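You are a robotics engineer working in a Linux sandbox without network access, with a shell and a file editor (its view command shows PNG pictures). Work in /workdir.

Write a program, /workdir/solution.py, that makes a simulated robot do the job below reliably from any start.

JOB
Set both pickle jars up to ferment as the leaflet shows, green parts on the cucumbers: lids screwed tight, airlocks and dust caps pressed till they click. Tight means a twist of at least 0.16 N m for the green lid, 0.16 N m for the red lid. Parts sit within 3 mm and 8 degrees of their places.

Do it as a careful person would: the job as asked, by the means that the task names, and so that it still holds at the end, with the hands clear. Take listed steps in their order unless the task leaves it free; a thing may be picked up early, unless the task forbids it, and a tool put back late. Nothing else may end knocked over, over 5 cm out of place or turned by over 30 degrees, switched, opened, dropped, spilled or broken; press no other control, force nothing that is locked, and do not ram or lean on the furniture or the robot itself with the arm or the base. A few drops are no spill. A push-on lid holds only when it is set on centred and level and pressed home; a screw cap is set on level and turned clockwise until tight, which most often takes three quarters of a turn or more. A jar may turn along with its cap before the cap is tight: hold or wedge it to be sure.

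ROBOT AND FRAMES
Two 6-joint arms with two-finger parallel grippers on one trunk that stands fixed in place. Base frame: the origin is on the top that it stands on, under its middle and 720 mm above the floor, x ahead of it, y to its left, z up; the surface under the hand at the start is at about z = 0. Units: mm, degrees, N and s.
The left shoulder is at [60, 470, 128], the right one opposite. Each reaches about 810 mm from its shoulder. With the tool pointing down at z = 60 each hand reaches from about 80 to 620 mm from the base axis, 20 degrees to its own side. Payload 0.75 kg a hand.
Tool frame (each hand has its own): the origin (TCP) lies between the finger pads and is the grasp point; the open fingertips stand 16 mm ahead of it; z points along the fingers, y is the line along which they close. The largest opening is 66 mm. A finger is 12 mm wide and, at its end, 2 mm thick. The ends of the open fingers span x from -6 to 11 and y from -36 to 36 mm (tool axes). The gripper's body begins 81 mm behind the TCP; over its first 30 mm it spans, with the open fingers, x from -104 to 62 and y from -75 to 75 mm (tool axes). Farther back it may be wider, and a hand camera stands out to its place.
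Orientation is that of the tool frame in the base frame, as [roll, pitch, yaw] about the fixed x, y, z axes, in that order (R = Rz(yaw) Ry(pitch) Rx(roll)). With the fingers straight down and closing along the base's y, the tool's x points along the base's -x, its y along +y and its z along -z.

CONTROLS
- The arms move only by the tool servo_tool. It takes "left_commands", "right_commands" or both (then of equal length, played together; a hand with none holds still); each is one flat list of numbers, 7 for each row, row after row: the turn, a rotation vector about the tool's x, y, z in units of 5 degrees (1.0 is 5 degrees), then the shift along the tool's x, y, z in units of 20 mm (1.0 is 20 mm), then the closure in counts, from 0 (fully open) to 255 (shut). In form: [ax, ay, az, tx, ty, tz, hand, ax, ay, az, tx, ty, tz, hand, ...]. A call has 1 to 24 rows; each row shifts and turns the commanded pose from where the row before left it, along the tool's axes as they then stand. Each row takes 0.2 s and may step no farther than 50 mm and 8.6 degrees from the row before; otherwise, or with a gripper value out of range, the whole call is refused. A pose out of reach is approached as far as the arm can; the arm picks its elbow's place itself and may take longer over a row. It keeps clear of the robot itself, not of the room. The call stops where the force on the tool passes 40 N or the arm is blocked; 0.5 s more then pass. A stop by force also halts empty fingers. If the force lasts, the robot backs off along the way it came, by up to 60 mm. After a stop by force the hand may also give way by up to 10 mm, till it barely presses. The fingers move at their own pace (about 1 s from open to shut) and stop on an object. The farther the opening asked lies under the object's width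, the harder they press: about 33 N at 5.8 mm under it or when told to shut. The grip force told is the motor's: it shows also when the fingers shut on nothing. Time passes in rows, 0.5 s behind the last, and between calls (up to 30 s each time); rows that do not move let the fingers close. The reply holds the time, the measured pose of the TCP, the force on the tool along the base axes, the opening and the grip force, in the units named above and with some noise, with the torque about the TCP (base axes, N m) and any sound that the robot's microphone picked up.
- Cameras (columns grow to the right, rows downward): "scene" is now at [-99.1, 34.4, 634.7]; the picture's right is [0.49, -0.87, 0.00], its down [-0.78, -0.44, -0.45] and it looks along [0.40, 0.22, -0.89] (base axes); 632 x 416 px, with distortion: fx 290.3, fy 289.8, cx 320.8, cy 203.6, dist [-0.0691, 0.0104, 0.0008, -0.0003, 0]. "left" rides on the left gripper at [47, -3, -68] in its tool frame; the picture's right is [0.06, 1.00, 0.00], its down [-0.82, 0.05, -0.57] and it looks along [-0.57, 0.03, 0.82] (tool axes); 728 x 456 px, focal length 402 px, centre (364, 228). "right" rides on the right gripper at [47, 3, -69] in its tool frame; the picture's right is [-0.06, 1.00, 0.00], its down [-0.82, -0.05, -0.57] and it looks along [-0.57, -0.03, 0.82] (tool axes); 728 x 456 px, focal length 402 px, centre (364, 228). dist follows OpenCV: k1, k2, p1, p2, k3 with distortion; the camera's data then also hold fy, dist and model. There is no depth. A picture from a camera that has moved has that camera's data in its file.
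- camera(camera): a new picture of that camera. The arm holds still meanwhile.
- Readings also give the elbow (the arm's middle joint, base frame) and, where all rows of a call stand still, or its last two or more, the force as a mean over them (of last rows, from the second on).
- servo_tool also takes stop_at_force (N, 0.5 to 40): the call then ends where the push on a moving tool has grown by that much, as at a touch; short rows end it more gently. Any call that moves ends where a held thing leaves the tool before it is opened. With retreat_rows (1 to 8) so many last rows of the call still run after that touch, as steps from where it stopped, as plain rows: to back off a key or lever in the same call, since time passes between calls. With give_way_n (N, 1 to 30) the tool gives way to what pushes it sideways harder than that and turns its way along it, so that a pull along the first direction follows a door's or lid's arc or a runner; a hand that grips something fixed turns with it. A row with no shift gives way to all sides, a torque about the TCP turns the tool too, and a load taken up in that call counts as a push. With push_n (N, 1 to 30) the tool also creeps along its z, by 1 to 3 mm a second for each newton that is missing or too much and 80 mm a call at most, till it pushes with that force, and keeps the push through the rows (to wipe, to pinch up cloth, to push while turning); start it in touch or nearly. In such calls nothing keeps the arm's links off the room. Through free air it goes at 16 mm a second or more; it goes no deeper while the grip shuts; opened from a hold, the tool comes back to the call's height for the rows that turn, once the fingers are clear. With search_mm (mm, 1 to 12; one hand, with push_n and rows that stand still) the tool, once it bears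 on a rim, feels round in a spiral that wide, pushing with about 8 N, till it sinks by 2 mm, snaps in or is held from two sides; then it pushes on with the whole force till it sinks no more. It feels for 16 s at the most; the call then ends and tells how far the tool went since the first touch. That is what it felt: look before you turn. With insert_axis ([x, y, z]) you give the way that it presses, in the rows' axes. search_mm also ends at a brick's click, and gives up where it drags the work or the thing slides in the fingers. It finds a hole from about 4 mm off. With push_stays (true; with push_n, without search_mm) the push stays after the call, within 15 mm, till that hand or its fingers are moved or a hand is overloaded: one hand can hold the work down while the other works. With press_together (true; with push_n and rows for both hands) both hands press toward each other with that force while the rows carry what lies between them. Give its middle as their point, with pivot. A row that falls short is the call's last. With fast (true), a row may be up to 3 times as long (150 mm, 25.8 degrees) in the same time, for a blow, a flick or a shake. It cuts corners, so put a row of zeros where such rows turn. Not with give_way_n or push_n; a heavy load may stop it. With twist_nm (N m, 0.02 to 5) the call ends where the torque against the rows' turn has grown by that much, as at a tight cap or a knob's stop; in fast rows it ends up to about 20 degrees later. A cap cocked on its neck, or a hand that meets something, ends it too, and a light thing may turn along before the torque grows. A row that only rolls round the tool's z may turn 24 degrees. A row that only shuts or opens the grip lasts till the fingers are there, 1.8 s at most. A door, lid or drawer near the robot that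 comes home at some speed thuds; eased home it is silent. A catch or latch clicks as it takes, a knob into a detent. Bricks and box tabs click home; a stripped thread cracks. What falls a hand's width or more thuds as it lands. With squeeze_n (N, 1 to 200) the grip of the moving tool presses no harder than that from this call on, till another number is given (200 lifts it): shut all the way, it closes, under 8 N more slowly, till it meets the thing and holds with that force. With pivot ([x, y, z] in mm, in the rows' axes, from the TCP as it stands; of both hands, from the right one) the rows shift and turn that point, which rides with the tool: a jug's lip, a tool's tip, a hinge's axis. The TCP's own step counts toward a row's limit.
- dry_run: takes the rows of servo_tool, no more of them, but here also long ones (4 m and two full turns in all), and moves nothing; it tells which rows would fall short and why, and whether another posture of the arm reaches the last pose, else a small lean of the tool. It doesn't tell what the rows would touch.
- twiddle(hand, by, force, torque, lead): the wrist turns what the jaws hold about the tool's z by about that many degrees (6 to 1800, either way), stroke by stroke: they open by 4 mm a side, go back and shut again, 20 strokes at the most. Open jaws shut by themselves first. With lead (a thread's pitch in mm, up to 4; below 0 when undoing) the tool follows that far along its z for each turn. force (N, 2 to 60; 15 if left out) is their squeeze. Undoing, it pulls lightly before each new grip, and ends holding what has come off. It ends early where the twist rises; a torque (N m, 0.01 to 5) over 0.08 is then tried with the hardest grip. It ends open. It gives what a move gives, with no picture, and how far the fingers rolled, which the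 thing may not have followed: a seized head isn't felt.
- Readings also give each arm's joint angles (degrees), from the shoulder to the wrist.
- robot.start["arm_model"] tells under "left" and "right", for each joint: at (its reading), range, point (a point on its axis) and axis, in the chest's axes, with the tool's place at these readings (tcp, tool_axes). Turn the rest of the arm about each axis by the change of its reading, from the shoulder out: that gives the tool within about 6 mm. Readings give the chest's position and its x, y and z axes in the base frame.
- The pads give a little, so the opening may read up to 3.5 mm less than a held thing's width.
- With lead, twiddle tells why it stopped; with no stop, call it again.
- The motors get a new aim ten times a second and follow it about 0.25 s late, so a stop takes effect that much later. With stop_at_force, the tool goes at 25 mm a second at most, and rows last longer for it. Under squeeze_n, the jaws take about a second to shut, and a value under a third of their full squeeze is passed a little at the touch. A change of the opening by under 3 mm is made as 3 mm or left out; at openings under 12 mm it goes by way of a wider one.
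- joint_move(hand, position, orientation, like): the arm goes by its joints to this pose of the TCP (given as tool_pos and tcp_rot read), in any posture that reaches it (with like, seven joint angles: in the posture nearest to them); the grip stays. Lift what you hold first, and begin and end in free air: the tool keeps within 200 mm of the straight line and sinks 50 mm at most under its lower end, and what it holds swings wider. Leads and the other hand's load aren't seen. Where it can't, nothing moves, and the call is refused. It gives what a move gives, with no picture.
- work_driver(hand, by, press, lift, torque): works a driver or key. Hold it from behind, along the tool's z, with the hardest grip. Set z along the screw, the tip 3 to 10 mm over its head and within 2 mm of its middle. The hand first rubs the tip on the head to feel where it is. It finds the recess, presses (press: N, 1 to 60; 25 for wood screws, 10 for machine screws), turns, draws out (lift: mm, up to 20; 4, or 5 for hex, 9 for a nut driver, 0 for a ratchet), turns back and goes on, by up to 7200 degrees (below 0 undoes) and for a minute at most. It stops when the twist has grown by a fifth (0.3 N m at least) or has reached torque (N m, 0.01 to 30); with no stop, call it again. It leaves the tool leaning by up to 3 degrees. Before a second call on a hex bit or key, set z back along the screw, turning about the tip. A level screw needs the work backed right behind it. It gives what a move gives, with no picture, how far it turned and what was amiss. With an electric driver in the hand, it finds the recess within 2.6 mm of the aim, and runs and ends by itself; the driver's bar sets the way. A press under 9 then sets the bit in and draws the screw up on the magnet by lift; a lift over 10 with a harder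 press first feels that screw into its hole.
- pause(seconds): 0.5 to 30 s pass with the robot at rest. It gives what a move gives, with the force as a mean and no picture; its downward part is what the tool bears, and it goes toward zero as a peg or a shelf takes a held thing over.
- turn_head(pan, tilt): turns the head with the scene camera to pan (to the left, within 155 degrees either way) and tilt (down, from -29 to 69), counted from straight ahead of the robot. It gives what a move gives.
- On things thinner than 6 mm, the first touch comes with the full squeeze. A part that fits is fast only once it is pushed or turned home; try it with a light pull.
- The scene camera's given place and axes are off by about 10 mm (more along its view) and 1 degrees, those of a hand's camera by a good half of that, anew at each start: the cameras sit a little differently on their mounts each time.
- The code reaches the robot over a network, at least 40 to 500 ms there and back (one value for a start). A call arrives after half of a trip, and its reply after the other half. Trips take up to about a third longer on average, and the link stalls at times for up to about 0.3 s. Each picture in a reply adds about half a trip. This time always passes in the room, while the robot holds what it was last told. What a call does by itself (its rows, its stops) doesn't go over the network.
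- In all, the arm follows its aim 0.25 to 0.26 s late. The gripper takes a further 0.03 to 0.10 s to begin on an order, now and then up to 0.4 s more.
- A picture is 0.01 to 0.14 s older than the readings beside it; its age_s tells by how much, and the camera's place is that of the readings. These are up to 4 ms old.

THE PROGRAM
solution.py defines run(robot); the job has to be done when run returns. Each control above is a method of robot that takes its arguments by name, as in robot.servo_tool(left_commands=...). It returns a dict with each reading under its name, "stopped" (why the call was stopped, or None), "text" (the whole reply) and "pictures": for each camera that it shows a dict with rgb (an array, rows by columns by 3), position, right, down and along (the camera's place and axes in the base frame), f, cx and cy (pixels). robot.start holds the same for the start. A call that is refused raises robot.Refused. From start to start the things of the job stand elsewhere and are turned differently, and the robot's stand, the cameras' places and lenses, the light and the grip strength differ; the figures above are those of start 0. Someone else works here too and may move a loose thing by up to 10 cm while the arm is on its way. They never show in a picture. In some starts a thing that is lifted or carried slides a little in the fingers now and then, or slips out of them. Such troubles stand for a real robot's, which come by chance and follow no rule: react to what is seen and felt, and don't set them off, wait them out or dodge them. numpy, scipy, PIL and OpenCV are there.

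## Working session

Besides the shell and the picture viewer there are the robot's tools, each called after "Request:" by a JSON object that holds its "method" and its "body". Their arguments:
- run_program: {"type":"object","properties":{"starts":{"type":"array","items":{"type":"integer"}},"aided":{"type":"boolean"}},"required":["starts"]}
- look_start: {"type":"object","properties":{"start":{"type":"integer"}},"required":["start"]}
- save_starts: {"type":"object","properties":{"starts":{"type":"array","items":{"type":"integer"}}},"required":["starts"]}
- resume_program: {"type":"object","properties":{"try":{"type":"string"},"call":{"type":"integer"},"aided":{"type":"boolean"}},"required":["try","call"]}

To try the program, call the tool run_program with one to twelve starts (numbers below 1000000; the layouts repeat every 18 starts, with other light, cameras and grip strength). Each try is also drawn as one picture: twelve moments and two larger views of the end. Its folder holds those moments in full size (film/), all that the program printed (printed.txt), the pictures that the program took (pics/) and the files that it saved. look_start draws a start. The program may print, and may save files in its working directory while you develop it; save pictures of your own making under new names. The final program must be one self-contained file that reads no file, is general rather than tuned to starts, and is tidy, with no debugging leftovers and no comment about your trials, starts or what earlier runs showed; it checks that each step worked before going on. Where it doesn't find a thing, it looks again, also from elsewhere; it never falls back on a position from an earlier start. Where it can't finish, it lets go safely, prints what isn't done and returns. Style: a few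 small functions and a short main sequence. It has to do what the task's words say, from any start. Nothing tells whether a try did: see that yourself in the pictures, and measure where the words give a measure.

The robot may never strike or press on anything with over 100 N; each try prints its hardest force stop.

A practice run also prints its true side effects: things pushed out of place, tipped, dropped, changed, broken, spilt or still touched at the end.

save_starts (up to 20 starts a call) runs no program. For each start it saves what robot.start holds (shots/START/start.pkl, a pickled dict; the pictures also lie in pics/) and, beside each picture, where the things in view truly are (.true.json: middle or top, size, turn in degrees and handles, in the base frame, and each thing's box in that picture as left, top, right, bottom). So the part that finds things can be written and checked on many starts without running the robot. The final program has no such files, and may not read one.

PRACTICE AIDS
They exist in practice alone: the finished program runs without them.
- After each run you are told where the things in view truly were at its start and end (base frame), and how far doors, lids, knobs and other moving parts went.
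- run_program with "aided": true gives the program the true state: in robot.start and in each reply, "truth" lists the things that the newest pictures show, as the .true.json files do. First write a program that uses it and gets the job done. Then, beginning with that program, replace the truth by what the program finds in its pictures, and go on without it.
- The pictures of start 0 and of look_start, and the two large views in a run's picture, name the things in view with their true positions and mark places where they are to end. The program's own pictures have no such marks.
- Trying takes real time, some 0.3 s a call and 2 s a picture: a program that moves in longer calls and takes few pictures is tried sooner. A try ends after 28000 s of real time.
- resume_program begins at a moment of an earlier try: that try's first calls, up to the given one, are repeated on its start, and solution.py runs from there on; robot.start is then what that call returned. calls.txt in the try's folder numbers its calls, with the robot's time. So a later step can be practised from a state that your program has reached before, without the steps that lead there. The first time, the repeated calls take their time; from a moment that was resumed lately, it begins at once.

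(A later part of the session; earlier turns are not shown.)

```bash
cd /workdir; sed -n 1,420p dev/core.py
```

```text
from collections import namedtuple

import cv2
import numpy as np
from numpy.linalg import inv, norm
from scipy.spatial.transform import Rotation

# ---------------------------------------------------------------- geometry (mm, degrees, 4 x 4 poses)

def frame(shift=(0, 0, 0), turn=(0, 0, 0)):
    pose = np.eye(4)
    pose[:3, :3] = cv2.Rodrigues(np.radians(np.array(turn, float)))[0]
    pose[:3, 3] = shift
    return pose


def nudge(x):
    return frame(x[:3], x[3:6])


def wrap(angle, period=360):
    return (angle + period / 2) % period - period / 2


def from_axes(origin, axes):
    return frame(origin, Rotation.from_matrix(np.transpose(axes)).as_rotvec(degrees=True))


def turn_of(pose):
    return Rotation.from_matrix(pose[:3, :3]).as_rotvec(degrees=True)


def gap(goal, pose):
    """The shift and turn, along the base axes, that lead from pose to goal."""
    return np.r_[goal[:3, 3] - pose[:3, 3], turn_of(goal @ inv(pose))]


def carry(pose, points):
    return np.asarray(points) @ pose[:3, :3].T + pose[:3, 3]


def raised(pose, height):
    return frame((0, 0, height)) @ pose


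def pointing(at, heading, lean=0, roll=0):
    """The tool at a point, fingers down and leaning toward the heading that its camera looks along."""
    return frame(at, (0, 0, heading)) @ frame(turn=(0, 180 - lean, 0)) @ frame(turn=(roll, 0, 0))


# ---------------------------------------------------------------- shapes: edge rows are point, tangent, near side only

def line(a, b, count):
    along = np.subtract(b, a)
    points = a + np.linspace(0.05, 0.95, count)[:, None] * along
    return np.c_[points, np.tile(along / norm(along), (count, 1)), np.zeros(count)]


def rim(z, half, corner=None, count=60, near=False, y=0):
    """A level rectangle with round corners; without a corner radius, a circle."""
    half = np.broadcast_to(half, 2)
    corner = half[0] if corner is None else corner
    angle = np.radians(np.arange(0.5, 361))
    outward = np.c_[np.cos(angle), np.sin(angle)]
    path = np.sign(outward) * (half - corner) + corner * outward
    length = np.r_[0, np.cumsum(norm(np.diff(path, axis=0), axis=1))]
    at = (np.arange(count) + 0.5) * length[-1] / count
    x1, y1, x2, y2 = (np.interp(at + ahead, length, path[:, k]) for ahead in (0, 0.01) for k in (0, 1))
    step, flat = np.hypot(x2 - x1, y2 - y1), np.zeros(count)
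    return np.c_[x1, y1 + y, flat + z, (x2 - x1) / step, (y2 - y1) / step, flat, flat + near]


BOARD_TOP, BOARD_HALF, STAND_TOP, STAND_HALF, POCKET_Y = 12, (110, 355), 30, (46, 100), 55
TIGHT = 0.16
# The parts in the leaflet's order. Width and height at which the fingertips take one; what it goes onto; the heights on
# that of the rim, of its seat and of its home once screwed or pressed; height and radius of a face that shows its colour.
Spec = namedtuple("Spec", "width grip base entry seat home face")
PARTS = dict(jar=Spec(58, 69, "stand", 30, 10, 10, (81, 20)),
             weight=Spec(13, 12.5, "jar", 105.5, 80.5, 80.5, (10, 17)),
             lid=Spec(58, 3.5, "jar", 105.5, 97.5, 92, (17, 26)),
             airlock=Spec(33, 57, "lid", 23, 14.5, 13.5, (70, 3)),
             float=Spec(21, 29.5, "airlock", 78, 38, 38, (34, 8)),
             cap=Spec(40, 2.5, "airlock", 78, 71, 70, (11.4, 17)))
# Shares of red, green and blue in a face's colour, beyond those in the board's.
SHADES = {"green": (-0.12, 0.13, -0.01), "red": (0.13, -0.1, -0.03), "white": (-0.04, -0.01, 0.05),
          "green jar": (0, 0.07, -0.07), "red jar": (0.04, -0.09, 0.05)}
SEARCH_ORDER = ["jar", "cap", "lid", "weight", "airlock", "float"]
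TIP = np.array([3.5, 0, 15.3])      # between the fingertips, in the tool's frame
ARM_FOOT = (80, 190)                # radius and top
LEANS = (0, 10, -10, 17, -17, 25, -25, 33, 42)
EDGES = dict(
    board=np.r_[rim(0, BOARD_HALF, 0.1, 260)],
    stand=np.r_[rim(STAND_TOP, STAND_HALF, 0.1, 120), rim(0, STAND_HALF, 0.1, 60, True),
                rim(STAND_TOP, 30.45, 0.1, y=POCKET_Y), rim(STAND_TOP, 30.45, 0.1, y=-POCKET_Y)],
    jar=np.r_[rim(105.5, 25.5), rim(105.5, 22.5), rim(81, 26.2, 10.4, 80), rim(65, 29.2, 11.5, 80, True),
              rim(49.5, 29.1, 11.5, 80, True)],
    weight=np.r_[rim(10, 19.9), rim(0.5, 20, near=True), rim(22.3, 6.8, count=24)],
    lid=np.r_[rim(17, 29.25, count=90), rim(23, 10, count=40), rim(0, 29.2, near=True)],
    airlock=np.r_[rim(78, 17), rim(78, 13.9), rim(32, 17.1, near=True), rim(28, 17, near=True)],
    float=np.r_[rim(34.3, 10.7), rim(0.5, 10.8, count=40, near=True)],
    cap=np.r_[rim(11.4, 20.3, count=80), rim(0.3, 20.4, near=True)])
# Cylinders (radius, foot, top): those whose sides show as edges, and those that a part fills.
WALLS = dict(airlock=[(17, 32, 78)], float=[(10.9, 1, 33)])
BULK = dict(board=[], stand=[(56, 0, STAND_TOP, y) for y in (-65, 0, 65)], jar=[(35, 0, 89), (25.5, 89, 105.5)], weight=[(20, 0, 10), (7, 10, 23)],
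            lid=[(29.3, 0, 17), (10, 17, 23)], airlock=[(8.3, 0, 28), (17, 28, 78)], float=[(11, 0, 34.3)],
            cap=[(20.4, 0, 11.4)])
# One finger's outline as the hand camera sees it: tool x, distance from its pad's plane, tool z.
FINGER_EDGES = [((7, -0.06, 14.63), (-1, -0.12, 14.45), 12), ((-1.83, 0.16, 12), (-18.86, 4.95, -35), 30),
                ((9.15, 2.96, 13), (14.24, 13.74, -12), 30)]
FINGER_SHADOW = [(-22.5, 6, -45), (-1, 0, 14.5), (8.7, 0, 14.7), (8.8, 2.3, 14.7), (17.5, 21, -29), (19, 110, -29),
                 (-22.5, 110, -45)]


def finger_points(points, side, opening):
    return (np.array(points) + (0, opening / 2, 0)) * (1, side, 1)


def finger_edges(opening):
    return np.concatenate([line(*finger_points((a, b), side, opening), count)
                           for a, b, count in FINGER_EDGES for side in (-1, 1)])


def blocked(points, eye, cylinder, margin):
    """Which of the points an upright cylinder at the origin hides from the eye."""
    radius, foot, top, y = (*cylinder, 0)[:4]
    ray, points = eye - points, points - (0, y, 0)
    ends = (np.array([[foot - margin], [top + margin]]) - points[:, 2]) / (ray[:, 2] + 1e-9)
    first, last = np.maximum(ends.min(0), 0), np.minimum(ends.max(0), 1)
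    nearest = np.clip(-(points[:, :2] * ray[:, :2]).sum(1) / ((ray[:, :2] ** 2).sum(1) + 1e-9), first, last)
    return (first < last) & (norm(points[:, :2] + nearest[:, None] * ray[:, :2], axis=1) < radius + margin)


class Thing:
    def __init__(self, kind, colour="", pose=None):
        self.kind, self.colour, self.pose = kind, colour, pose
        self.name = f"{colour} {kind}".strip()

    def edges(self, eye, others=(), pose=None):
        """Its edges that can be seen from the eye, in its own frame."""
        pose = self.pose if pose is None else pose
        own_eye = carry(inv(pose), eye)
        edges = EDGES[self.kind]
        facing = np.cross(own_eye - edges[:, :3], edges[:, 3:6])[:, 2]
        edges = edges[(edges[:, 6] == 0) | (facing > 0.05 * abs(own_eye[2]))]
        for radius, foot, top in WALLS.get(self.kind, ()):
            if norm(own_eye[:2]) > 1.3 * radius:
                for side in (-1, 1):
                    angle = np.arctan2(own_eye[1], own_eye[0]) + side * np.arccos(radius / norm(own_eye[:2]))
                    x, y = radius * np.cos(angle), radius * np.sin(angle)
                    edges = np.r_[edges, line((x, y, foot), (x, y, top), 16)]
        if self.kind in ("weight", "lid"):
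            edges = edges[~blocked(edges[:, :3], own_eye, BULK[self.kind][1], -0.4)]
        for other in others:
            if other not in (self, None):
                for cylinder in BULK[other.kind]:
                    points = carry(inv(other.pose) @ pose, edges[:, :3])
                    edges = edges[~blocked(points, carry(inv(other.pose), eye), cylinder, 1)]
        return edges


# ---------------------------------------------------------------- pictures

class Picture:
    def __init__(self, data):
        self.rgb = data["rgb"]
        self.image = cv2.GaussianBlur(self.rgb.astype(np.float32), (0, 0), 0.8)
        self.pose = from_axes(data["position"], [data["right"], data["down"], data["along"]])
        self.focal = np.array([data["f"], data.get("fy", data["f"])])
        self.centre = np.array([data["cx"], data["cy"]]) - 0.5
        self.radial = data.get("dist", (0, 0))[:2]
        self.free = np.zeros(self.rgb.shape[:2], np.uint8)
        self.free[2:-2, 2:-2] = 1

    def pixels(self, points):
        """Where points, given in the camera's frame, show."""
        flat = np.clip(points[..., :2] / np.maximum(points[..., 2:], 1), -1.8, 1.8)
        square = (flat ** 2).sum(-1, keepdims=True)
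        return self.centre + self.focal * flat * (1 + square * (self.radial[0] + square * self.radial[1]))

    def sample(self, image, pixels):
        maps = pixels.astype(np.float32).reshape(len(pixels), -1, 2)
        values = cv2.remap(image, maps, None, cv2.INTER_LINEAR)
        return values.reshape(pixels.shape[:-1] + image.shape[2:])

    def mask_fingers(self, mount, opening):
        for side in (-1, 1):
            points = carry(inv(mount), finger_points(FINGER_SHADOW, side, opening))
            corners = (self.centre + self.focal * points[:, :2] / points[:, 2:]).astype(np.int32)
            cv2.fillPoly(self.free, [corners], 0)
            cv2.polylines(self.free, [corners], True, 0, 9)

    def project(self, edges, view):
        """Pixels and picture normals of edges; view is their frame in the camera's."""
        at = self.pixels(carry(view, edges[:, :3]))
        along = self.pixels(carry(view, edges[:, :3] + 0.1 * edges[:, 3:6])) - at
        return at, along[:, ::-1] * (1, -1) / (norm(along, axis=1, keepdims=True) + 1e-9)

    def snap(self, edges, view, reach):
        """The picture's edges within reach (pixels) of these: their pixels, normals and weights."""
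        at, normal = self.project(edges, view)
        steps = np.arange(-reach - 1, reach + 1.1, 0.5)
        spots = at[:, None] + steps[:, None] * normal[:, None]
        along = 1.5 * normal[:, None, ::-1] * (1, -1)
        colour = sum(self.sample(self.image, spots + k * along) for k in (-1, 0, 1)) / 3
        slope = norm(colour[:, 2:] - colour[:, :-2], axis=2)
        before, here, after, steps = slope[:, :-2], slope[:, 1:-1], slope[:, 2:], steps[2:-2]
        merit = ((here > before) & (here >= after)) * np.minimum(here, 25) * np.exp(-1.4 * (steps / reach) ** 2)
        merit *= self.sample(self.free, spots[:, 2:-2])
        best = np.arange(len(at)), merit.argmax(1)
        shift = steps[best[1]] + 0.25 * (before - after)[best] / np.minimum((before - 2 * here + after)[best], -1e-6)
        weight = np.clip((here[best] - 2.5) / 7, 0, 1) * (merit[best] > 0) * self.sample(self.free, at)
        return at + shift[:, None] * normal, normal, weight

    def support(self, edges, views, slack):
        """For each view, how well the picture shows an edge within slack (pixels) of each of these, 0 to 1."""
        smooth = cv2.GaussianBlur(self.image, (0, 0), 0.5 * slack)
        points = np.einsum("vij,nj->vni", views[:, :3], np.c_[edges[:, :3], np.ones(len(edges))])
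        at = self.pixels(points)
        along = self.pixels(points + 0.1 * np.einsum("vij,nj->vni", views[:, :3, :3], edges[:, 3:6])) - at
        along *= slack / (norm(along, axis=2, keepdims=True) + 1e-9)
        across, along = (norm(self.sample(smooth, at + d) - self.sample(smooth, at - d), axis=2)
                         for d in (along[..., ::-1] * (1, -1), along))
        free = self.sample(cv2.erode(self.free, np.ones((2 * int(slack) + 3,) * 2)), at)
        return np.maximum(across - along, 0) / (across + 15) * free


def fit(sights, views_of, spread, reaches=(6, 4, 3, 2, 2), start=0):
    """Finds the numbers x, zero but for their spread, at which views_of(x) lays the edges of each
    (picture, edges) sight on the picture's own. Gives them and, for each sight, the share of edges that match."""
    spread = np.array(spread, float)
    x = np.zeros(len(spread)) + start
    used = [k for k, (_, edges) in enumerate(sights) if len(edges)]

    def misses(numbers):
        views = views_of(numbers)
        return np.concatenate([((sights[k][0].pixels(carry(views[k], sights[k][1][:, :3])) - at) * normal).sum(1)
                               for k, (at, normal, _) in zip(used, snaps)])

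    for reach in reaches if used else ():
        views = views_of(x)
        snaps = [sights[k][0].snap(sights[k][1], views[k], reach) for k in used]
        miss, step = misses(x), np.zeros(len(x))
        slopes = np.stack([(misses(x + 1e-3 * unit) - miss) / 1e-3 for unit in np.eye(len(x))], 1)
        for _ in range(5):
            weight = np.concatenate([snap[2] for snap in snaps]) / (1 + (4 * (miss + slopes @ step) / reach) ** 2) ** 2
            step = -np.linalg.solve(slopes.T @ (slopes * weight[:, None]) + np.diag(spread ** -2),
                                    slopes.T @ (weight * miss) + x / spread ** 2)
        x = x + step
    return x, [matched(picture, edges, view) for (picture, edges), view in zip(sights, views_of(x))]


def matched(picture, edges, view):
    if not len(edges):
        return 0
    at = picture.project(edges, view)[0]
    found, _, weight = picture.snap(edges, view, 2)
    return ((weight > 0.05) & (norm(found - at, axis=1) < 1)).sum() / max(picture.sample(picture.free, at).sum(), 25)


def grid(*axes):
    return np.stack(np.meshgrid(*axes, indexing="ij"), -1).reshape(-1, len(axes))


def span(half, step):
    return np.arange(-half, half + step / 2, step)


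class Plan:
    """Pictures laid flat on level planes above a grid of places, to search all of these at once."""

    def __init__(self, pictures, places):
        self.pictures, self.places, self.layers = pictures, places, {}
        self.step = norm(places[1, 0, :2] - places[0, 0, :2])

    def layer(self, z):
        """At this height over each place: how the edges run (two numbers), and the shares of red, green and blue."""
        if z not in self.layers:
            total = 0
            for picture in self.pictures:
                points = carry(inv(picture.pose), self.places + (0, 0, z))
                pixels = picture.pixels(points)
                blur = 0.4 * self.step * picture.focal[0] / np.median(norm(points, axis=2))
                colour = picture.sample(cv2.GaussianBlur(picture.image, (0, 0), blur), pixels)
                free = cv2.erode(picture.sample(picture.free, pixels), np.ones((3, 3)))
                dx, dy = np.gradient(colour, axis=(0, 1))
                power = (dx * dx + dy * dy).sum(2) + 25
                total = total + free[..., None] * np.dstack([
                    (dy * dy - dx * dx).sum(2) / power, -2 * (dx * dy).sum(2) / power,
                    (colour + 5) / (colour + 5).sum(2, keepdims=True), np.ones_like(power)])
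            self.layers[z] = (total[..., :5] / (total[..., 5:] + [0.5, 0.5, 1e-6, 1e-6, 1e-6])).astype(np.float32)
        return self.layers[z]

    def outline(self, kind, turn):
        """For each place, how well the pictures show the upper edges of such a thing standing there."""
        edges, score = EDGES[kind][EDGES[kind][:, 6] == 0], 0
        points, tangents = (carry(frame(turn=(0, 0, turn)), edges[:, k:k + 3]) for k in (0, 3))
        cells = np.round(points[:, :2] / self.step).astype(int)
        half, angle = abs(cells).max(0), 2 * np.arctan2(tangents[:, 1], tangents[:, 0])
        for z in set(edges[:, 2]):
            for k, wave in enumerate((np.cos(angle), np.sin(angle))):
                kernel = np.zeros(2 * half + 1, np.float32)
                np.add.at(kernel, tuple((cells + half).T), wave * (edges[:, 2] == z) / len(edges))
                score = score + cv2.filter2D(self.layer(z)[..., k], -1, kernel, borderType=cv2.BORDER_CONSTANT)
        return score

    def best(self, kind, turns, weight=1):
        """The likeliest pose of such a thing, and its score."""
        scores = np.array([self.outline(kind, turn) * weight for turn in turns])
        k, i, j = np.unravel_index(scores.argmax(), scores.shape)
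        return frame(self.places[i, j], (0, 0, turns[k])), scores.max()

    def likeness(self, z, radius, ground, shade):
        """For each place, how well a disc at this height differs from the ground's colour by the shade, 0 to 1."""
        size = 2 * int(radius / self.step) + 1
        disc = cv2.getStructuringElement(cv2.MORPH_ELLIPSE, (size, size))
        shares = cv2.filter2D(self.layer(z)[..., 2:], -1, disc / disc.sum())
        seen = shares / (shares.sum(2, keepdims=True) + 1e-6) - ground
        return np.maximum(2 * seen @ shade / ((seen ** 2).sum(2) + norm(shade) ** 2), 0)


def patch(centre, half, step):
    x, y = span(half[0], step), span(half[1], step)
    return (centre + grid(x, y, [0])).reshape(len(x), len(y), 3)


# ---------------------------------------------------------------- the arm

class Failed(Exception):
    """A step that did not work."""


class Arm:
    """The left arm. Poses are true ones: the readings, corrected by what its camera has found out."""
    JOINTS = [0, 1, 3, 4, 5, 6]
    STIFFNESS = np.array([6, 6, 4.5, 2.2, 2.2, 1])              # N m for a degree of lag
    FRICTION = np.array([0.17, 0.45, 0.42, 0.18, 0.2, 0.25])    # degrees of lag at which a joint slips
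    REACH = 596                                                 # from the shoulder to the wrist

    def __init__(self, robot):
        self.robot = robot
        model, chest = robot.start["arm_model"]["left"], np.array(robot.start["chest position"])
        self.home, self.limits, points, axes = (np.array(model[key])[self.JOINTS] for key in ("at", "range", "point", "axis"))
        self.points, self.axes = points + chest, axes / norm(axes, axis=1, keepdims=True)
        self.home_tool = from_axes(model["tcp"] + chest, model["tool_axes"])
        self.shoulder, self.wrist = self.points[1], carry(inv(self.home_tool), self.points[4])
        self.offsets, self.closure, self.sounds = np.zeros(6), 0, ""
        self.read(robot.start)
        self.mount = self.read_mount = inv(self.chain(self.angles)[0]) @ Picture(robot.start["pictures"]["left"]).pose
        self.anchor()

    def chain(self, angles):
        """The tool's pose at these joint angles, and its change for a degree of each."""
        pose, points, axes = np.eye(4), [], []
        for point, axis, angle in zip(self.points, self.axes, angles - self.home):
            points.append(carry(pose, point))
            axes.append(pose[:3, :3] @ axis)
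            pose = pose @ frame(point, axis * angle) @ frame(-point)
        pose = pose @ self.home_tool
        return pose, np.c_[np.radians(np.cross(axes, pose[:3, 3] - points)), axes].T

    def solve(self, pose, angles):
        """Joint angles near the given ones that bring the tool to the pose."""
        for _ in range(60):
            now, slopes = self.chain(angles)
            step = np.linalg.lstsq(slopes, gap(pose, now), rcond=None)[0]
            angles = angles + step / max(1, abs(step).max() / 20)
            if abs(step).max() < 1e-3:
                return np.r_[angles[:5], wrap(angles[5])]
        raise Failed("a pose is out of reach")

    def read(self, reply):
        turn = Rotation.from_euler("xyz", reply["left_tcp_rot"], degrees=True).as_rotvec(degrees=True)
        self.angles = self.solve(frame(reply["left_tool_pos"], turn), np.array(reply["left_joint angles"])[self.JOINTS])
        self.opening, self.twist = reply["left_width"], reply["left_ft_torque"][2]
        self.push = reply.get("left_mean force", reply["left_ft_force"])[2]
        self.sounds += reply.get("heard", "")
        self.reply = reply  # DEBUG
        if "heard" in reply: log("      HEARD", reply["heard"])  # DEBUG

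    def anchor(self):
        """Makes the commanded pose a known one; for free air."""
        self.aim = self.angles + self.sag(self.angles)
        pose = self.chain(self.aim)[0]
        self.read(self.robot.joint_move(
            hand="left", position=pose[:3, 3].tolist(), like=np.insert(self.aim, 2, 0).tolist(),
            orientation=Rotation.from_matrix(pose[:3, :3]).as_euler("xyz", degrees=True).tolist()))

    @property
    def pose(self):
        return self.chain(self.angles + self.offsets)[0]

    def angles_for(self, pose):
        return self.solve(pose, self.angles + self.offsets) - self.offsets

    def sag(self, angles):
        """Degrees by which each joint trails its aim under the arm's own weight."""
        reach = norm((carry(self.chain(angles)[0], self.wrist) - self.shoulder)[:2])
        return np.array([0, 0.6 - 0.0036 * reach, -0.5, 0, 0, 0])

    def bearing(self, point):
        x, y = point[:2] - self.shoulder[:2]
        return np.degrees(np.arctan2(y, x))

    def headroom(self, pose):
        """How far the tool could rise from this pose; below zero where it is out of reach."""
        x, y, z = carry(pose, self.wrist) - self.shoulder
        room = self.REACH ** 2 - x * x - y * y
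        return np.sqrt(room) - z if room > 0 else -self.REACH

    def reaches(self, pose):
        return self.headroom(pose) > 0 and (abs(self.angles_for(pose) - self.limits.mean(1)) < np.ptp(self.limits, axis=1) / 2 - 6).all()

    def send(self, aims, pace=30, rest=0):
        """Takes the commanded pose through those of these joint angles, on straight lines at pace mm a row."""
        rows = []
        for aim in aims:
            start, end = self.chain(self.aim)[0], self.chain(aim)[0]
            turn, shift = turn_of(inv(start) @ end), end[:3, 3] - start[:3, 3]
            count = int(max(norm(shift) / pace, norm(turn) / 8.3)) + 1
            rows += [[*turn / count / 5, *shift @ (start @ frame(turn=turn * k / count))[:3, :3] / count / 20, self.closure]
```

```bash
cd /workdir; sed -n 420,1000p dev/core.py
```

```text
            rows += [[*turn / count / 5, *shift @ (start @ frame(turn=turn * k / count))[:3, :3] / count / 20, self.closure]
                     for k in range(count)]
            self.aim = aim
        rows += [[0] * 6 + [self.closure]] * rest
        for first in range(0, len(rows), 24):
            reply = self.robot.servo_tool(left_commands=np.ravel(rows[first:first + 24]).tolist())
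            self.read(reply)
            if reply["stopped"] or "out of reach" in reply["text"]:
                log("      STOP", reply["stopped"], reply["text"][-400:])  # DEBUG
                self.anchor()
                raise Failed(reply["stopped"] or "a pose is out of reach")

    def move(self, goal, pace=30, rest=0, force=0):
        """Moves straight to a goal nearby, aiming past it by what friction and weight hold each joint back,
        and by what it takes to push straight down with that force."""
        wanted = self.angles_for(goal)
        way = np.sign(wanted - self.angles) * (abs(wanted - self.angles) > 0.05)
        lag = np.clip(self.aim - self.angles - self.sag(self.angles), -self.FRICTION - 0.2, self.FRICTION + 0.2)
        lag = np.where(way, way * (0.5 * np.maximum(way * lag, 0.6 * self.FRICTION) + 0.45 * self.FRICTION), lag)
        if force:
            torques = -force * np.degrees(self.chain(wanted)[1][2]) / 1000
            lag = torques / self.STIFFNESS + np.clip(torques, -self.FRICTION, self.FRICTION)
        before = self.angles  # DEBUG
        self.send([wanted + self.sag(wanted) + lag], pace, rest)
        lagfile(before, wanted, self.aim, self.angles, self.sag(wanted), [force, self.push, self.closure, rest, self.reply["time_s"]])  # DEBUG

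    def settle(self, goal, within, tip=(0, 0, 0)):
        """Moves until the tip, a point in the tool's frame, is at its place."""
        for tries in range(9):
            miss = gap(goal @ frame(tip), self.pose @ frame(tip))
            if max(norm(miss[:2]), abs(miss[2]) / 2, norm(miss[3:]) - 0.4) < within * (1 + tries / 10):
                break
            self.move(goal, 10)
        log("   settle", tries, miss.round(2))  # DEBUG

    def path(self, goal):
        """Joint angles and poses on the way to the goal by which the joints turn evenly."""
        start, end = self.angles + self.offsets, self.angles_for(goal) + self.offsets
        steps = np.linspace(start, end, int((abs(end - start) / [4, 4, 4, 7, 7, 7]).max()) + 2)
        return [(angles, self.chain(angles)[0]) for angles in steps]

    def travel(self, goal, level):
        """Goes up to the level, as far as the arm reaches, across, and down to the goal."""
        aims = []
        for angles, pose in self.path(goal):
            angles = self.solve(raised(pose, min(max(level - pose[2, 3], 0), self.headroom(pose))), angles)
            aims.append(angles - self.offsets + self.sag(angles))
        self.send(aims, 40)
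        self.move(goal)

    def grip(self, opening):
        self.closure = round(255 * (1 - min(opening, 66) / 66))
        self.send([], rest=2)

    def picture(self):
        reply = self.robot.camera(camera="left")
        self.sounds += reply.get("heard", "")
        picture = Picture(reply["pictures"]["left"])
        self.angles = picture.angles = self.solve(picture.pose @ inv(self.read_mount), self.angles)
        picture.pose = self.pose @ self.mount
        picture.mask_fingers(self.mount, self.opening)
        picture.truth = reply.get("truth")  # DEBUG
        return picture


# ---------------------------------------------------------------- looking

# Views of the stand that tell the joints' offsets apart: heading from the arm's bearing, lean, roll, camera height.
CALIBRATION_VIEWS = [(30, 0, 0, 320), (-50, 10, 8, 290), (-50, -12, -8, 260), (40, 15, -8, 250), (100, -10, 8, 280)]
# Rounds of views of the board (place along it, heading from the arm's bearing), and the stances to try (height, lean).
SURVEY_VIEWS = [[(-240, -10), (-240, 40), (0, 50), (240, 15), (240, 80)], [(120, -60), (0, 0), (-120, 45), (-320, 20), (320, -40), (120, 100)]]
SURVEY_STANCES = [(420, -10), (420, 5), (350, -10), (350, 5), (320, 15), (300, 25), (350, -25)]
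MATCH = 0.5                         # the share of a thing's edges that has to show
FLAT = (2, 2, 0.3, 0.01, 0.01, 2)   # how far a fit may move a thing that stands on the board
LEVEL = (2, 2, 0.01, 0.01, 0.01, 2)
FREE = (2, 2, 2, 1, 1, 1)
HAND_BODY = np.r_[grid(np.linspace(-104, 62, 9), span(75, 25), [-81]), grid([66], span(24, 24), [-54])]


class Bench:
    """What is known of the things, and the ways to find out more."""

    def __init__(self, robot):
        self.robot, self.arm = robot, Arm(robot)
        self.board, self.stand = Thing("board"), Thing("stand")
        self.parts = [Thing(kind, colour) for kind in PARTS for colour in ("green", "red")]
        self.placed, self.held, self.in_hand, self.taken_at = [], None, None, None

    def viewpoint(self, point, height, heading, lean=0, roll=0):
        """The tool's pose at which its camera, that high above the point, sees it just over the fingers."""
        camera = pointing((0, 0, 0), heading, lean, roll) @ self.arm.mount
        ray = camera[:3, :3] @ (0, -0.3, 1)
        return frame(point + ray * height / ray[2] - camera[:3, 3]) @ camera @ inv(self.arm.mount)

    def find_stand(self, scene):
        """Finds the stand and the board under it in a picture of the scene camera."""
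        middle = (330, 100, BOARD_TOP)
        for thing, half, step, turn in ((self.stand, (300, 600), 3, 4), (self.board, (450, 600), 5, 1.5)):
            thing.pose = Plan([scene], patch(middle, half, step)).best(thing.kind, span(90, turn))[0]
            middle = thing.pose[:3, 3]
            match = self.measure(thing, [scene], shifts(10, 2, turn=2), (3, 3, 0.01, 0.01, 0.01, 2))
            if match < 0.4:
                raise Failed(f"the {thing.name} is not to be seen")

    def calibrate(self):
        """Finds the joints' offsets and the camera's mount from pictures of the stand, the board and the fingers."""
        arm, fixed, sights = self.arm, [self.stand, self.board], []
        guesses, pictures, x = [thing.pose for thing in fixed], [], np.zeros(18)

        def views_of(x):
            arm.offsets, arm.mount = np.r_[0, x[:5]], mount @ nudge(x[5:11])
            for thing, guess, (dx, dy, turn) in zip(fixed, guesses, x[11:17].reshape(2, 3)):
                thing.pose = guess @ frame((dx, dy, x[17]), (0, 0, turn))
            for picture, slack in zip(pictures, x[18:].reshape(-1, 6)):
                picture.pose = arm.chain(picture.angles + arm.offsets)[0] @ arm.mount @ nudge(slack)
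            return [inv(arm.mount)] + [inv(picture.pose) @ thing.pose for picture in pictures for thing in fixed]

        for heading, lean, roll, height in CALIBRATION_VIEWS:
            middle = carry(self.stand.pose, (0, 0, STAND_TOP))
            arm.travel(self.viewpoint(middle, height, arm.bearing(middle) + heading, lean, roll), 0)
            if not pictures:
                sights.append(self.find_fingers())
                mount = arm.mount
            pictures.append(arm.picture())
            new = [(pictures[-1], thing.edges(pictures[-1].pose[:3, 3], fixed)) for thing in fixed]
            x = np.r_[x, self.register(new, fixed, 8 if len(pictures) < 3 else 3)]
            sights += new
            spread = [1, 1, 3, 3, 3] + [1] * 3 + [0.5] * 3 + [20, 20, 3] * 2 + [0.5] + ([0.4] * 3 + [0.07] * 3) * len(pictures)
            x, matches = fit(sights, views_of, spread, (5, 8, 5, 3, 2), x)
            log("calib", x[:18].round(2), np.round(matches, 2))  # DEBUG
        log("slacks", abs(x[18:].reshape(-1, 6)).max(0).round(2))  # DEBUG
        if np.median(matches) < 0.5 or abs(x[18:]).max() > 1.5:
            raise Failed("the hand's camera could not be calibrated")
        return pictures

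    def register(self, sights, things, wide):
        """The shift and turn of a picture's camera at which the things' edges fall on the picture's."""
        picture = sights[0][0]
        trials = np.array([frame((0, 0, z), turn) for *turn, z in grid(span(wide, 0.5), span(wide, 0.5), span(6, 1.5), span(10, 10))])
        views = [inv(picture.pose) @ thing.pose for thing in things]
        score = sum(picture.support(edges[::4], inv(trials) @ view, 3).sum(1) for view, (_, edges) in zip(views, sights))
        best = trials[score.argmax()]
        x, _ = fit(sights, lambda x: [inv(best @ nudge(x)) @ view for view in views], [10] * 3 + [3] * 3, (8, 6, 4, 3))
        return gap(best @ nudge(x), np.eye(4))

    def find_fingers(self):
        """Finds where the camera sits on the hand."""
        arm, picture, edges = self.arm, self.arm.picture(), finger_edges(self.arm.opening)
        picture.free[2:-2, 2:-2] = 1
        trials = np.array([inv(arm.mount @ frame(shift)) for shift in grid(span(18, 1), span(18, 1), span(18, 3))])
        view = trials[picture.support(edges, trials, 5).mean(1).argmax()]
        x, match = fit([(picture, edges)], lambda x: [nudge(x) @ view], [4] * 3 + [1] * 3, (12, 8, 5, 3, 2))
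        arm.mount = inv(nudge(x) @ view)
        log("mount", gap(inv(arm.read_mount) @ arm.mount, np.eye(4)).round(2), match)  # DEBUG
        return picture, edges

    def measure(self, thing, pictures, trials, spread):
        """Corrects a thing's pose: the best of the trial changes, then a fit. Gives the share of its edges that match."""
        def sights(pose):
            return [(picture, thing.edges(picture.pose[:3, 3], [self.held], pose)) for picture in pictures]

        trials = thing.pose @ trials
        score = sum(picture.support(edges, inv(picture.pose) @ trials, 2).sum(1) for picture, edges in sights(thing.pose))
        best = trials[score.argmax()]
        x, matches = fit(sights(best), lambda x: [inv(picture.pose) @ best @ nudge(x) for picture in pictures], spread)
        log("   measure", thing.name, gap(best @ nudge(x), thing.pose).round(2), np.round(matches, 2))  # DEBUG
        thing.pose = best @ nudge(x)
        return max(matches)

    def survey(self, pictures=()):
        """Finds the stand and all loose parts; where one is missing, looks again from other sides."""
        pictures, middle = list(pictures), self.board.pose
        for views in SURVEY_VIEWS:
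            for along, heading in views:
                point = carry(middle, (0, along, 0))
                poses = (self.viewpoint(point, height, self.arm.bearing(point) + heading, lean) for height, lean in SURVEY_STANCES)
                pose = next((pose for pose in poses if self.arm.reaches(pose) and self.clearance(raised(pose, -60)) > 0), None)
                if pose is not None:
                    self.go(pose)
                    pictures.append(self.arm.picture())
            if self.find_parts(pictures):
                return

    def find_parts(self, pictures):
        corners = carry(self.board.pose, EDGES["board"][:, :3])
        places = patch(self.board.pose[:3, 3], np.ptp(corners, axis=0)[:2] / 2 + 110, 2)
        on_board = (abs(carry(inv(self.board.pose), places)[..., :2]) < BOARD_HALF).all(2)
        places[..., 2] -= BOARD_TOP * ~on_board
        plan, old = Plan(pictures, places), self.stand.pose
        if self.measure(self.stand, pictures, shifts(4, 2, turn=2), FLAT) < MATCH:
            self.stand.pose = plan.best("stand", turn_of(old)[2] + span(45, 3))[0]
            self.measure(self.stand, pictures, shifts(4, 2, turn=2), FLAT)
        for part in self.placed:
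            part.pose = self.stand.pose @ inv(old) @ part.pose
        free = (abs(carry(inv(self.stand.pose), places)[..., :2]) > np.add(STAND_HALF, 8)).any(2)
        wood = np.median(plan.layer(0)[on_board][:, 2:], axis=0)
        loose = sorted((part for part in self.parts if part not in self.placed), key=lambda part: SEARCH_ORDER.index(part.kind))
        for part in loose:
            part.pose = None
        for part in loose:
            likeness = plan.likeness(*PARTS[part.kind].face, wood, SHADES.get(part.name, SHADES.get(part.colour if part.kind in ("lid", "airlock", "cap") else "white")))
            part.pose, score = plan.best(part.kind, span(45, 6) if part.kind == "jar" else [0], likeness * free)
            match = self.measure(part, pictures, shifts(2, 1), FLAT)
            log("FOUND", part.name, part.pose[:3, 3].round(1), turn_of(part.pose)[2].round(), round(score, 2), round(match, 2))  # DEBUG
            if score < 0.22 or match < MATCH:
                part.pose = None
            else:
                free &= norm(places[..., :2] - part.pose[:2, 3], axis=2) > max(size[0] for size in BULK[part.kind]) + 6
        for first, second in zip(loose, loose[1:]):
            if first.kind == second.kind in ("weight", "float") and first.pose is not None and second.pose is not None:
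                first.pose, second.pose = sorted((first.pose, second.pose), key=lambda pose: -carry(inv(self.stand.pose), pose[:3, 3])[1])
        return all(part.pose is not None for part in loose)

    def read_labels(self, pictures):
        """Turns the stand's frame so that the pocket with the green label lies along its y."""
        greener = 0
        for picture in pictures:
            view = inv(picture.pose) @ self.stand.pose
            side = np.sign(inv(view)[0, 3]) * STAND_HALF[0]
            pixels = picture.pixels(carry(view, grid([side], [POCKET_Y, -POCKET_Y], span(6, 2) + STAND_TOP / 2)
                                          + span(20, 2)[:, None, None] * (0, 1, 0))).reshape(21, 2, -1, 2).swapaxes(0, 1)
            if abs(inv(view)[0, 3]) > 2 * abs(side) and picture.sample(picture.free, pixels).all():
                red, green, _ = picture.sample(picture.image, pixels).mean((1, 2)).T
                greener += (green - red) @ (1, -1)
        log("labels", greener)  # DEBUG
        if abs(greener) < 20:
            raise Failed("the stand's labels are not to be seen")
        if greener < 0:
            self.stand.pose = self.stand.pose @ frame(turn=(0, 0, 180))

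    def hand_points(self):
        """Points on the underside of the hand and of what it holds, in the tool's frame."""
        up = np.array([0, 12, 25, 45, 70])
        fingers = [np.c_[x, side * (self.arm.opening / 2 + 2.2 + 0.43 * up), TIP[2] - up]
                   for x in (-1 - 0.36 * up, 8.5 + 0.22 * up) for side in (-1, 1)]
        held = [carry(self.in_hand, rim(foot, radius, count=12)[:, :3]) for radius, foot, _ in BULK[self.held.kind]] if self.held else []
        return np.concatenate(fingers + held + [HAND_BODY])

    def obstacles(self, but=()):
        """Upright cylinders in the hand's way: x, y, radius, top."""
        things = [thing for thing in [self.stand] + self.parts if thing.pose is not None and thing not in (self.held, *but)]
        return np.array([(*self.arm.shoulder[:2], *ARM_FOOT)] + [
            (*carry(thing.pose, (0, y, 0))[:2], radius, thing.pose[2, 3] + top)
            for thing in things for radius, _, top, y in ((*size, 0)[:4] for size in BULK[thing.kind])])
< truncated lines 245-263 >
...OARD_TOP)
            level = max(level, pose[2, 3] + (ground + 12 - at[:, 2]).max())
        self.arm.travel(goal, level)

    def see_held(self):
        """Finds how the held part lies in the fingers now."""
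        arm, part = self.arm, self.held
        picture = arm.picture()
        if abs(arm.opening - PARTS[part.kind].width) > 4:
            self.held = None
            raise Failed(f"the {part.name} is not in the fingers")
        grip = inv(self.in_hand) @ frame(TIP)
        slides = np.array([grip @ frame((x, 0, z), (0, pitch, 0)) @ inv(grip) for x, z, pitch in grid(span(4, 1), span(9, 1.5), span(12, 3))])
        first = LEVEL if part.kind == "float" else FREE
        for trials, spread, enough in ((shifts(2, 1), first, 0.6), (slides, FREE, 0.4)):
            part.pose = arm.pose @ self.in_hand
            if self.measure(part, [picture], trials, spread) > enough:
                self.in_hand = inv(arm.pose) @ part.pose
                log("   in hand", self.in_hand[:3, 3].round(2), np.degrees(self.in_hand[:3, 2]).round(1), arm.opening)  # DEBUG
                show(self, picture, [part], "held")  # DEBUG
                return picture
        show(self, picture, [part], "heldbad")  # DEBUG
        raise Failed(f"the {part.name} lies askew in the fingers")

    def see(self, thing, rise=0):
        """Looks at a thing from where the hand is. It has to be within a few millimetres of where it was."""
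        picture, before = self.arm.picture(), thing.pose
        match = self.measure(thing, [picture], shifts(6, 1, rise, 4 if thing.kind in ("jar", "stand") else 0), (2, 2, 0.5 + rise / 3, 0.01, 0.01, 2))
        show(self, picture, [thing], "see")  # DEBUG
        log("   AT", thing.name, thing.pose[:3, 3].round(2), round(match, 2))  # DEBUG
        if match < MATCH:
            thing.pose = before
            raise Failed(f"the {thing.name} is not where it should be")
        return picture


def shifts(half, step, z=0, turn=0):
    """Trial changes of a standing thing's pose."""
    return np.array([frame(shift, (0, 0, angle)) for *shift, angle in
                     grid(span(half, step), span(half, step), span(z, 1.5), span(turn, max(turn / 2, 1)))])


# ---------------------------------------------------------------- handling

def base_of(bench, part):
    """The thing that a part goes onto."""
    kind = PARTS[part.kind].base
    return next((other for other in bench.parts if (other.kind, other.colour) == (kind, part.colour)), bench.stand)


def place_of(bench, part, height):
    """The pose of a part that high above the foot of its base."""
    side = {"green": POCKET_Y, "red": -POCKET_Y}[part.colour] if part.kind == "jar" else 0
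    return base_of(bench, part).pose @ frame((0, side, height))


def hover(bench, pose, height):
    """Brings the empty hand over a place, upright and facing away from the shoulder."""
    bench.go(pointing(carry(pose, (0, 0, height)), bench.arm.bearing(pose[:3, 3])))


def pick(bench, part, attempt):
    arm, spec = bench.arm, PARTS[part.kind]

    def grasp(heading, lean):
        rise = spec.grip + 5 * abs(np.sin(np.radians(lean))) * (part.kind != "float")
        return pointing(carry(part.pose, (0, 0, rise)), heading + turn_of(part.pose)[2], lean) @ frame(-TIP)

    facing = arm.bearing(part.pose[:3, 3]) - turn_of(part.pose)[2] + 50 * attempt * (-1) ** attempt
    options = [(abs(lean) + abs(wrap(heading - facing)) / 15, grasp(heading, lean))
               for heading in range(0, 360, 90 if part.kind == "jar" else 15) for lean in LEANS]
    grip = inv(part.pose) @ bench.choose(options, 70, [part])
    bench.go(raised(part.pose @ grip, 50))
    log("PICK", part.name, "tool", turn_of(part.pose @ grip @ inv(pointing((0, 0, 0), 0))).round(), "room", bench.clearance(part.pose @ grip, [part]).round())  # DEBUG
    bench.see(part)
    arm.settle(raised(part.pose @ grip, BULK[part.kind][-1][2] - spec.grip + 6), 1.2, TIP)
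    arm.move(part.pose @ grip, 8)
    arm.settle(part.pose @ grip, 0.6, TIP)
    arm.grip(0)
    bench.held, bench.in_hand, bench.taken_at = part, inv(arm.pose) @ part.pose, part.pose
    log("  gripped", arm.opening, arm.reply["left_grip_force"], gap(arm.pose @ frame(TIP), part.pose @ grip @ frame(TIP)).round(1))  # DEBUG
    arm.move(raised(part.pose @ grip, 30), 8)
    bench.see_held()


def lower(arm, goal, tip, start, end):
    """Steps the tool down from start to end, in mm above the goal. Gives the height at which it met something."""
    free_push = -np.inf
    for step, height in enumerate(np.linspace(start, end, int((start - end) / 1.9) + 2)[1:]):
        arm.move(raised(goal, height), 4, rest=2)
        reached = gap(arm.pose @ frame(tip), goal @ frame(tip))[2]
        log("     h", height.round(1), gap(arm.pose @ frame(tip), goal @ frame(tip))[:3].round(1), arm.push)  # DEBUG
        if step < 2:
            free_push = max(free_push, arm.push)
        elif arm.push > free_push + 4 and reached > height + 0.3 or reached > height + 4.5:
            return reached
    return None


def aim_at(bench, part, turn):
    """Looks at the held part and past it, and gives the tool's pose that seats it, and whether its base showed."""
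    base, picture = base_of(bench, part), bench.see_held()
    before = base.pose
    seen = base.kind == "airlock" and bench.measure(base, [picture], shifts(3, 0.5), LEVEL) > MATCH
    log("   around", [(t.kind, round(float(matched(picture, t.edges(picture.pose[:3, 3], [part]), inv(picture.pose) @ t.pose)), 2)) for t in (bench.stand, base)])  # DEBUG
    show(bench, picture, [base], "past")  # DEBUG
    base.pose = base.pose if seen else before
    return place_of(bench, part, PARTS[part.kind].seat) @ turn @ inv(bench.in_hand), seen


def insert(bench, part):
    """Carries the held part to its base and lowers it in; where it meets the rim, tries again close by."""
    arm, spec = bench.arm, PARTS[part.kind]
    seat, depth = place_of(bench, part, spec.seat), spec.entry - spec.seat
    facing = arm.bearing(seat[:3, 3])
    options = []
    for turn in range(0, 360, 90 if part.kind == "jar" else 10):
        pose = seat @ frame(turn=(0, 0, turn))
        tool = pose @ inv(bench.in_hand)
        heading = np.degrees(np.arctan2(-tool[0, 1], tool[1, 1]))
        options.append((abs(turn_of(pose @ inv(part.pose))[2] if part.kind == "jar" else wrap(heading - facing)) / 10, tool))
    stack = [bench.stand] + [other for other in bench.placed if other.colour == part.colour]
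    goal = bench.choose(options, depth + 20, stack)
    turn = inv(seat) @ goal @ bench.in_hand
    bench.go(raised(goal, depth + 16))
    for hop in range(12):
        hop_shift = frame(0.55 * np.sqrt(hop) * np.array([np.cos(2.4 * hop), np.sin(2.4 * hop), 0]))
        goal, tip = hop_shift @ aim_at(bench, part, turn)[0], bench.in_hand[:3, 3]
        tipped = goal @ frame(tip, (0, -7 * (part.kind == "cap"), 0)) @ frame(-tip)
        arm.settle(raised(tipped, depth + 7), 0.6, tip)
        if part.kind == "float":
            end = depth + 1.5 - carry(inv(bench.in_hand), TIP + [(-5, 0, 0), (5, 0, 0)])[:, 2].min()
            met = lower(arm, goal, tip, depth + 7, end)
            if met is None or met < end + 4:
                goal, seen = aim_at(bench, part, turn)
                if not seen:
                    raise Failed("the airlock is not where it should be")
                arm.settle(raised(goal, end if met is None else met + 1), 0.4, bench.in_hand[:3, 3])
                return
        else:
            met = lower(arm, tipped, tip, depth + 7, -7)
            if met is None:
                raise Failed(f"the {part.name} meets nothing at its place")
            if met < min(depth / 2, 4):
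                if part.kind == "cap":
                    arm.move(frame(gap(arm.pose @ frame(tip), goal @ frame(tip))[:3] * (1, 1, 0)) @ goal, 2, rest=2)
                    log("     levelled", gap(arm.pose @ frame(tip), goal @ frame(tip)).round(1), arm.push)  # DEBUG
                return
        log("   HOP", hop, met)  # DEBUG
        arm.move(raised(goal, depth + 14), 6)
    raise Failed(f"the {part.name} does not go in")


def let_go(bench, width, rise=45):
    """Opens the fingers a little, draws them up and opens them fully."""
    arm = bench.arm
    if bench.held:
        bench.held.pose = frame((arm.pose @ bench.in_hand)[:3, 3], (0, 0, turn_of(arm.pose @ bench.in_hand)[2]))
    pose, bench.held = arm.pose, None
    arm.move(raised(pose, 0.5), 4)
    arm.grip(width)
    arm.move(raised(pose, min(rise, arm.headroom(pose))), 8)
    arm.anchor()
    arm.grip(66)


def check_seat(bench, part, height):
    """Looks whether the part sits that high on its base, and counts it as placed if so."""
    place, turn = place_of(bench, part, height), turn_of(part.pose)[2] if part.pose is not None else 0
    hover(bench, place, BULK[part.kind][-1][2] + 55)
    part.pose = place @ frame(turn=(0, 0, wrap(turn - turn_of(place)[2], 90) if part.kind == "jar" else 0))
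    picture = bench.see(part, 6)
    miss = gap(part.pose, place)
    log("  SEAT", part.name, miss.round(1)); truth(picture, part)  # DEBUG
    if norm(miss[:2]) > 5 or abs(miss[2]) > 3.5:
        raise Failed(f"the {part.name} does not sit right")
    return miss


def press(arm, most):
    """Pushes down harder and harder, from where the tool stands. Tells whether something clicked."""
    pose = arm.pose
    for force in np.arange(6, most + 1, 2):
        if "snap" in arm.sounds or "click" in arm.sounds or arm.pose[2, 3] < pose[2, 3] - 4:
            break
        arm.move(pose, 2, rest=3, force=force)
        log("     press", force, gap(arm.pose, pose)[:3].round(1), arm.push)  # DEBUG
    return "snap" in arm.sounds or "click" in arm.sounds


def click_home(bench, part):
    """Presses a part home with the shut fingertips, unless it has clicked already."""
    arm, spec = bench.arm, PARTS[part.kind]
    if "snap" in arm.sounds or "click" in arm.sounds:
        return
    hover(bench, part.pose, BULK[part.kind][-1][2] + 55)
    bench.see(part, 3)
    goal = pointing(carry(part.pose, (0, 0, spec.face[0])), arm.bearing(part.pose[:3, 3])) @ frame(-TIP)
    start = BULK[part.kind][-1][2] - spec.face[0] + 7
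    arm.grip(0)
    arm.move(raised(goal, start + 6), 12)
    arm.settle(raised(goal, start), 0.6, TIP)
    clicked = lower(arm, goal, TIP, start, -6) is not None and press(arm, 36)
    let_go(bench, 0)
    if not clicked:
        raise Failed(f"the {part.name} does not click")


def screw(bench, lid):
    """Turns the lid clockwise, stroke by stroke, until it takes well over the twist that is asked for."""
    arm, twists, firm = bench.arm, [], 0
    for _ in range(4):
        def grasp():
            return pointing(carry(lid.pose, (0, 0, PARTS["lid"].grip + TIP[2] + 1)), arm.bearing(lid.pose[:3, 3]) + 160)

        bench.go(raised(grasp(), 45))
        bench.see(lid, 4.5)
        arm.settle(raised(grasp(), 20), 1)
        arm.move(grasp(), 6)
        arm.settle(grasp(), 0.6)
        arm.grip(0)
        if abs(arm.opening - PARTS["lid"].width) > 4:
            raise Failed(f"the {lid.name} is not in the fingers")
        goal, twist = grasp(), 0
        while arm.angles[5] > arm.limits[5, 0] + 20 and firm < 4 and twist < 2 * TIGHT:
            goal = goal @ frame(turn=(0, 0, 4 if twist > TIGHT / 2 else 8))
            goal[2, 3] = arm.pose[2, 3] - (2 if twist > TIGHT / 2 else 0.5)
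            arm.move(goal, rest=2)
            twists.append(arm.twist)
            twist = arm.twist - np.median(twists[:20])
            firm += twist > 1.5 * TIGHT
            log("     turn", arm.angles[5].round(), round(twist, 2), arm.twist, gap(arm.pose, grasp())[:3].round(1), arm.push)  # DEBUG
        lid.pose = raised(lid.pose, arm.pose[2, 3] - grasp()[2, 3])
        let_go(bench, 66)
        if firm >= 4 or twist >= 2 * TIGHT:
            return
    raise Failed(f"the {lid.name} does not get tight")


def bring(bench, part, attempt):
    """Takes a loose part and sets it on its base."""
    spec, base = PARTS[part.kind], base_of(bench, part)
    if part.pose is not None:
        hover(bench, place_of(bench, part, spec.entry), 130 if part.kind == "jar" else 55)
        bench.see(base, 1.5 * (part.kind != "jar"))
        pick(bench, part, attempt)
        bench.arm.sounds = ""
        insert(bench, part)
        if part.kind == "airlock":
            press(bench.arm, 24)
        let_go(bench, spec.width + 7)
    check_seat(bench, part, spec.seat)
    bench.placed.append(part)


def recover(bench):
    """Gets the hand free and empty, setting a held part back where it was taken from."""
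    arm, part = bench.arm, bench.held
    if part and abs(arm.opening - PARTS[part.kind].width) < 4:
        arm.move(raised(arm.pose, min(35, arm.headroom(arm.pose))), 8)
        goal = bench.choose([(abs(turn_of(pose @ inv(arm.pose))[2]) / 10, pose) for pose in
                             (bench.taken_at @ frame(turn=(0, 0, turn)) @ inv(bench.in_hand) for turn in range(0, 360, 15))], 30)
        bench.go(raised(goal, 25))
        arm.settle(raised(goal, 20), 0.6, bench.in_hand[:3, 3])
        lower(arm, goal, bench.in_hand[:3, 3], 20, -8)
    let_go(bench, arm.opening + 7)


def fit_part(bench, part):
    """Does one step of the leaflet for one jar, with fresh looks and new tries after a mishap."""
    for attempt in range(3):
        try:
            if attempt:
                recover(bench)
                bench.survey()
            if part not in bench.placed:
                bring(bench, part, attempt)
            if part.kind in FINISH:
                FINISH[part.kind](bench, part)
                check_seat(bench, part, PARTS[part.kind].home)
            return
        except (Failed, bench.robot.Refused) as mishap:
            reason = mishap
            log("MISHAP", part.name, attempt, reason, bench.arm.reply["time_s"])  # DEBUG
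            scene(bench)  # DEBUG
    raise Failed(f"{part.name}: {reason}")


FINISH = dict(lid=screw, airlock=click_home, cap=click_home)


def run(robot):
    bench = Bench(robot)
    try:
        bench.find_stand(Picture(robot.start["pictures"]["scene"]))
        pictures = bench.calibrate()
        bench.read_labels(pictures)
        bench.survey(pictures)
        for part in bench.parts:
            save(bench, part.name)  # DEBUG
            fit_part(bench, part)
        hover(bench, bench.board.pose @ frame((-60, 0, 0)), 330)
    except Failed as mishap:
        print("Not done:", mishap)


def log(*a):  # DEBUG
    with open("dbg.txt", "a") as f:  # DEBUG
        print(*a, file=f)  # DEBUG


def show(b, pic, things, tag):  # DEBUG
    import dbg2; dbg2.show(b, pic, things, tag)  # DEBUG
def truth(pic, part):  # DEBUG
    import dbg2; dbg2.truth(pic, part)  # DEBUG
def save(b, name):  # DEBUG
    import dbg2; dbg2.save(b, name)  # DEBUG
def lagfile(*a):  # DEBUG
    with open("lag.txt", "a") as f: print(*np.round(np.concatenate(a), 3), file=f)  # DEBUG
```

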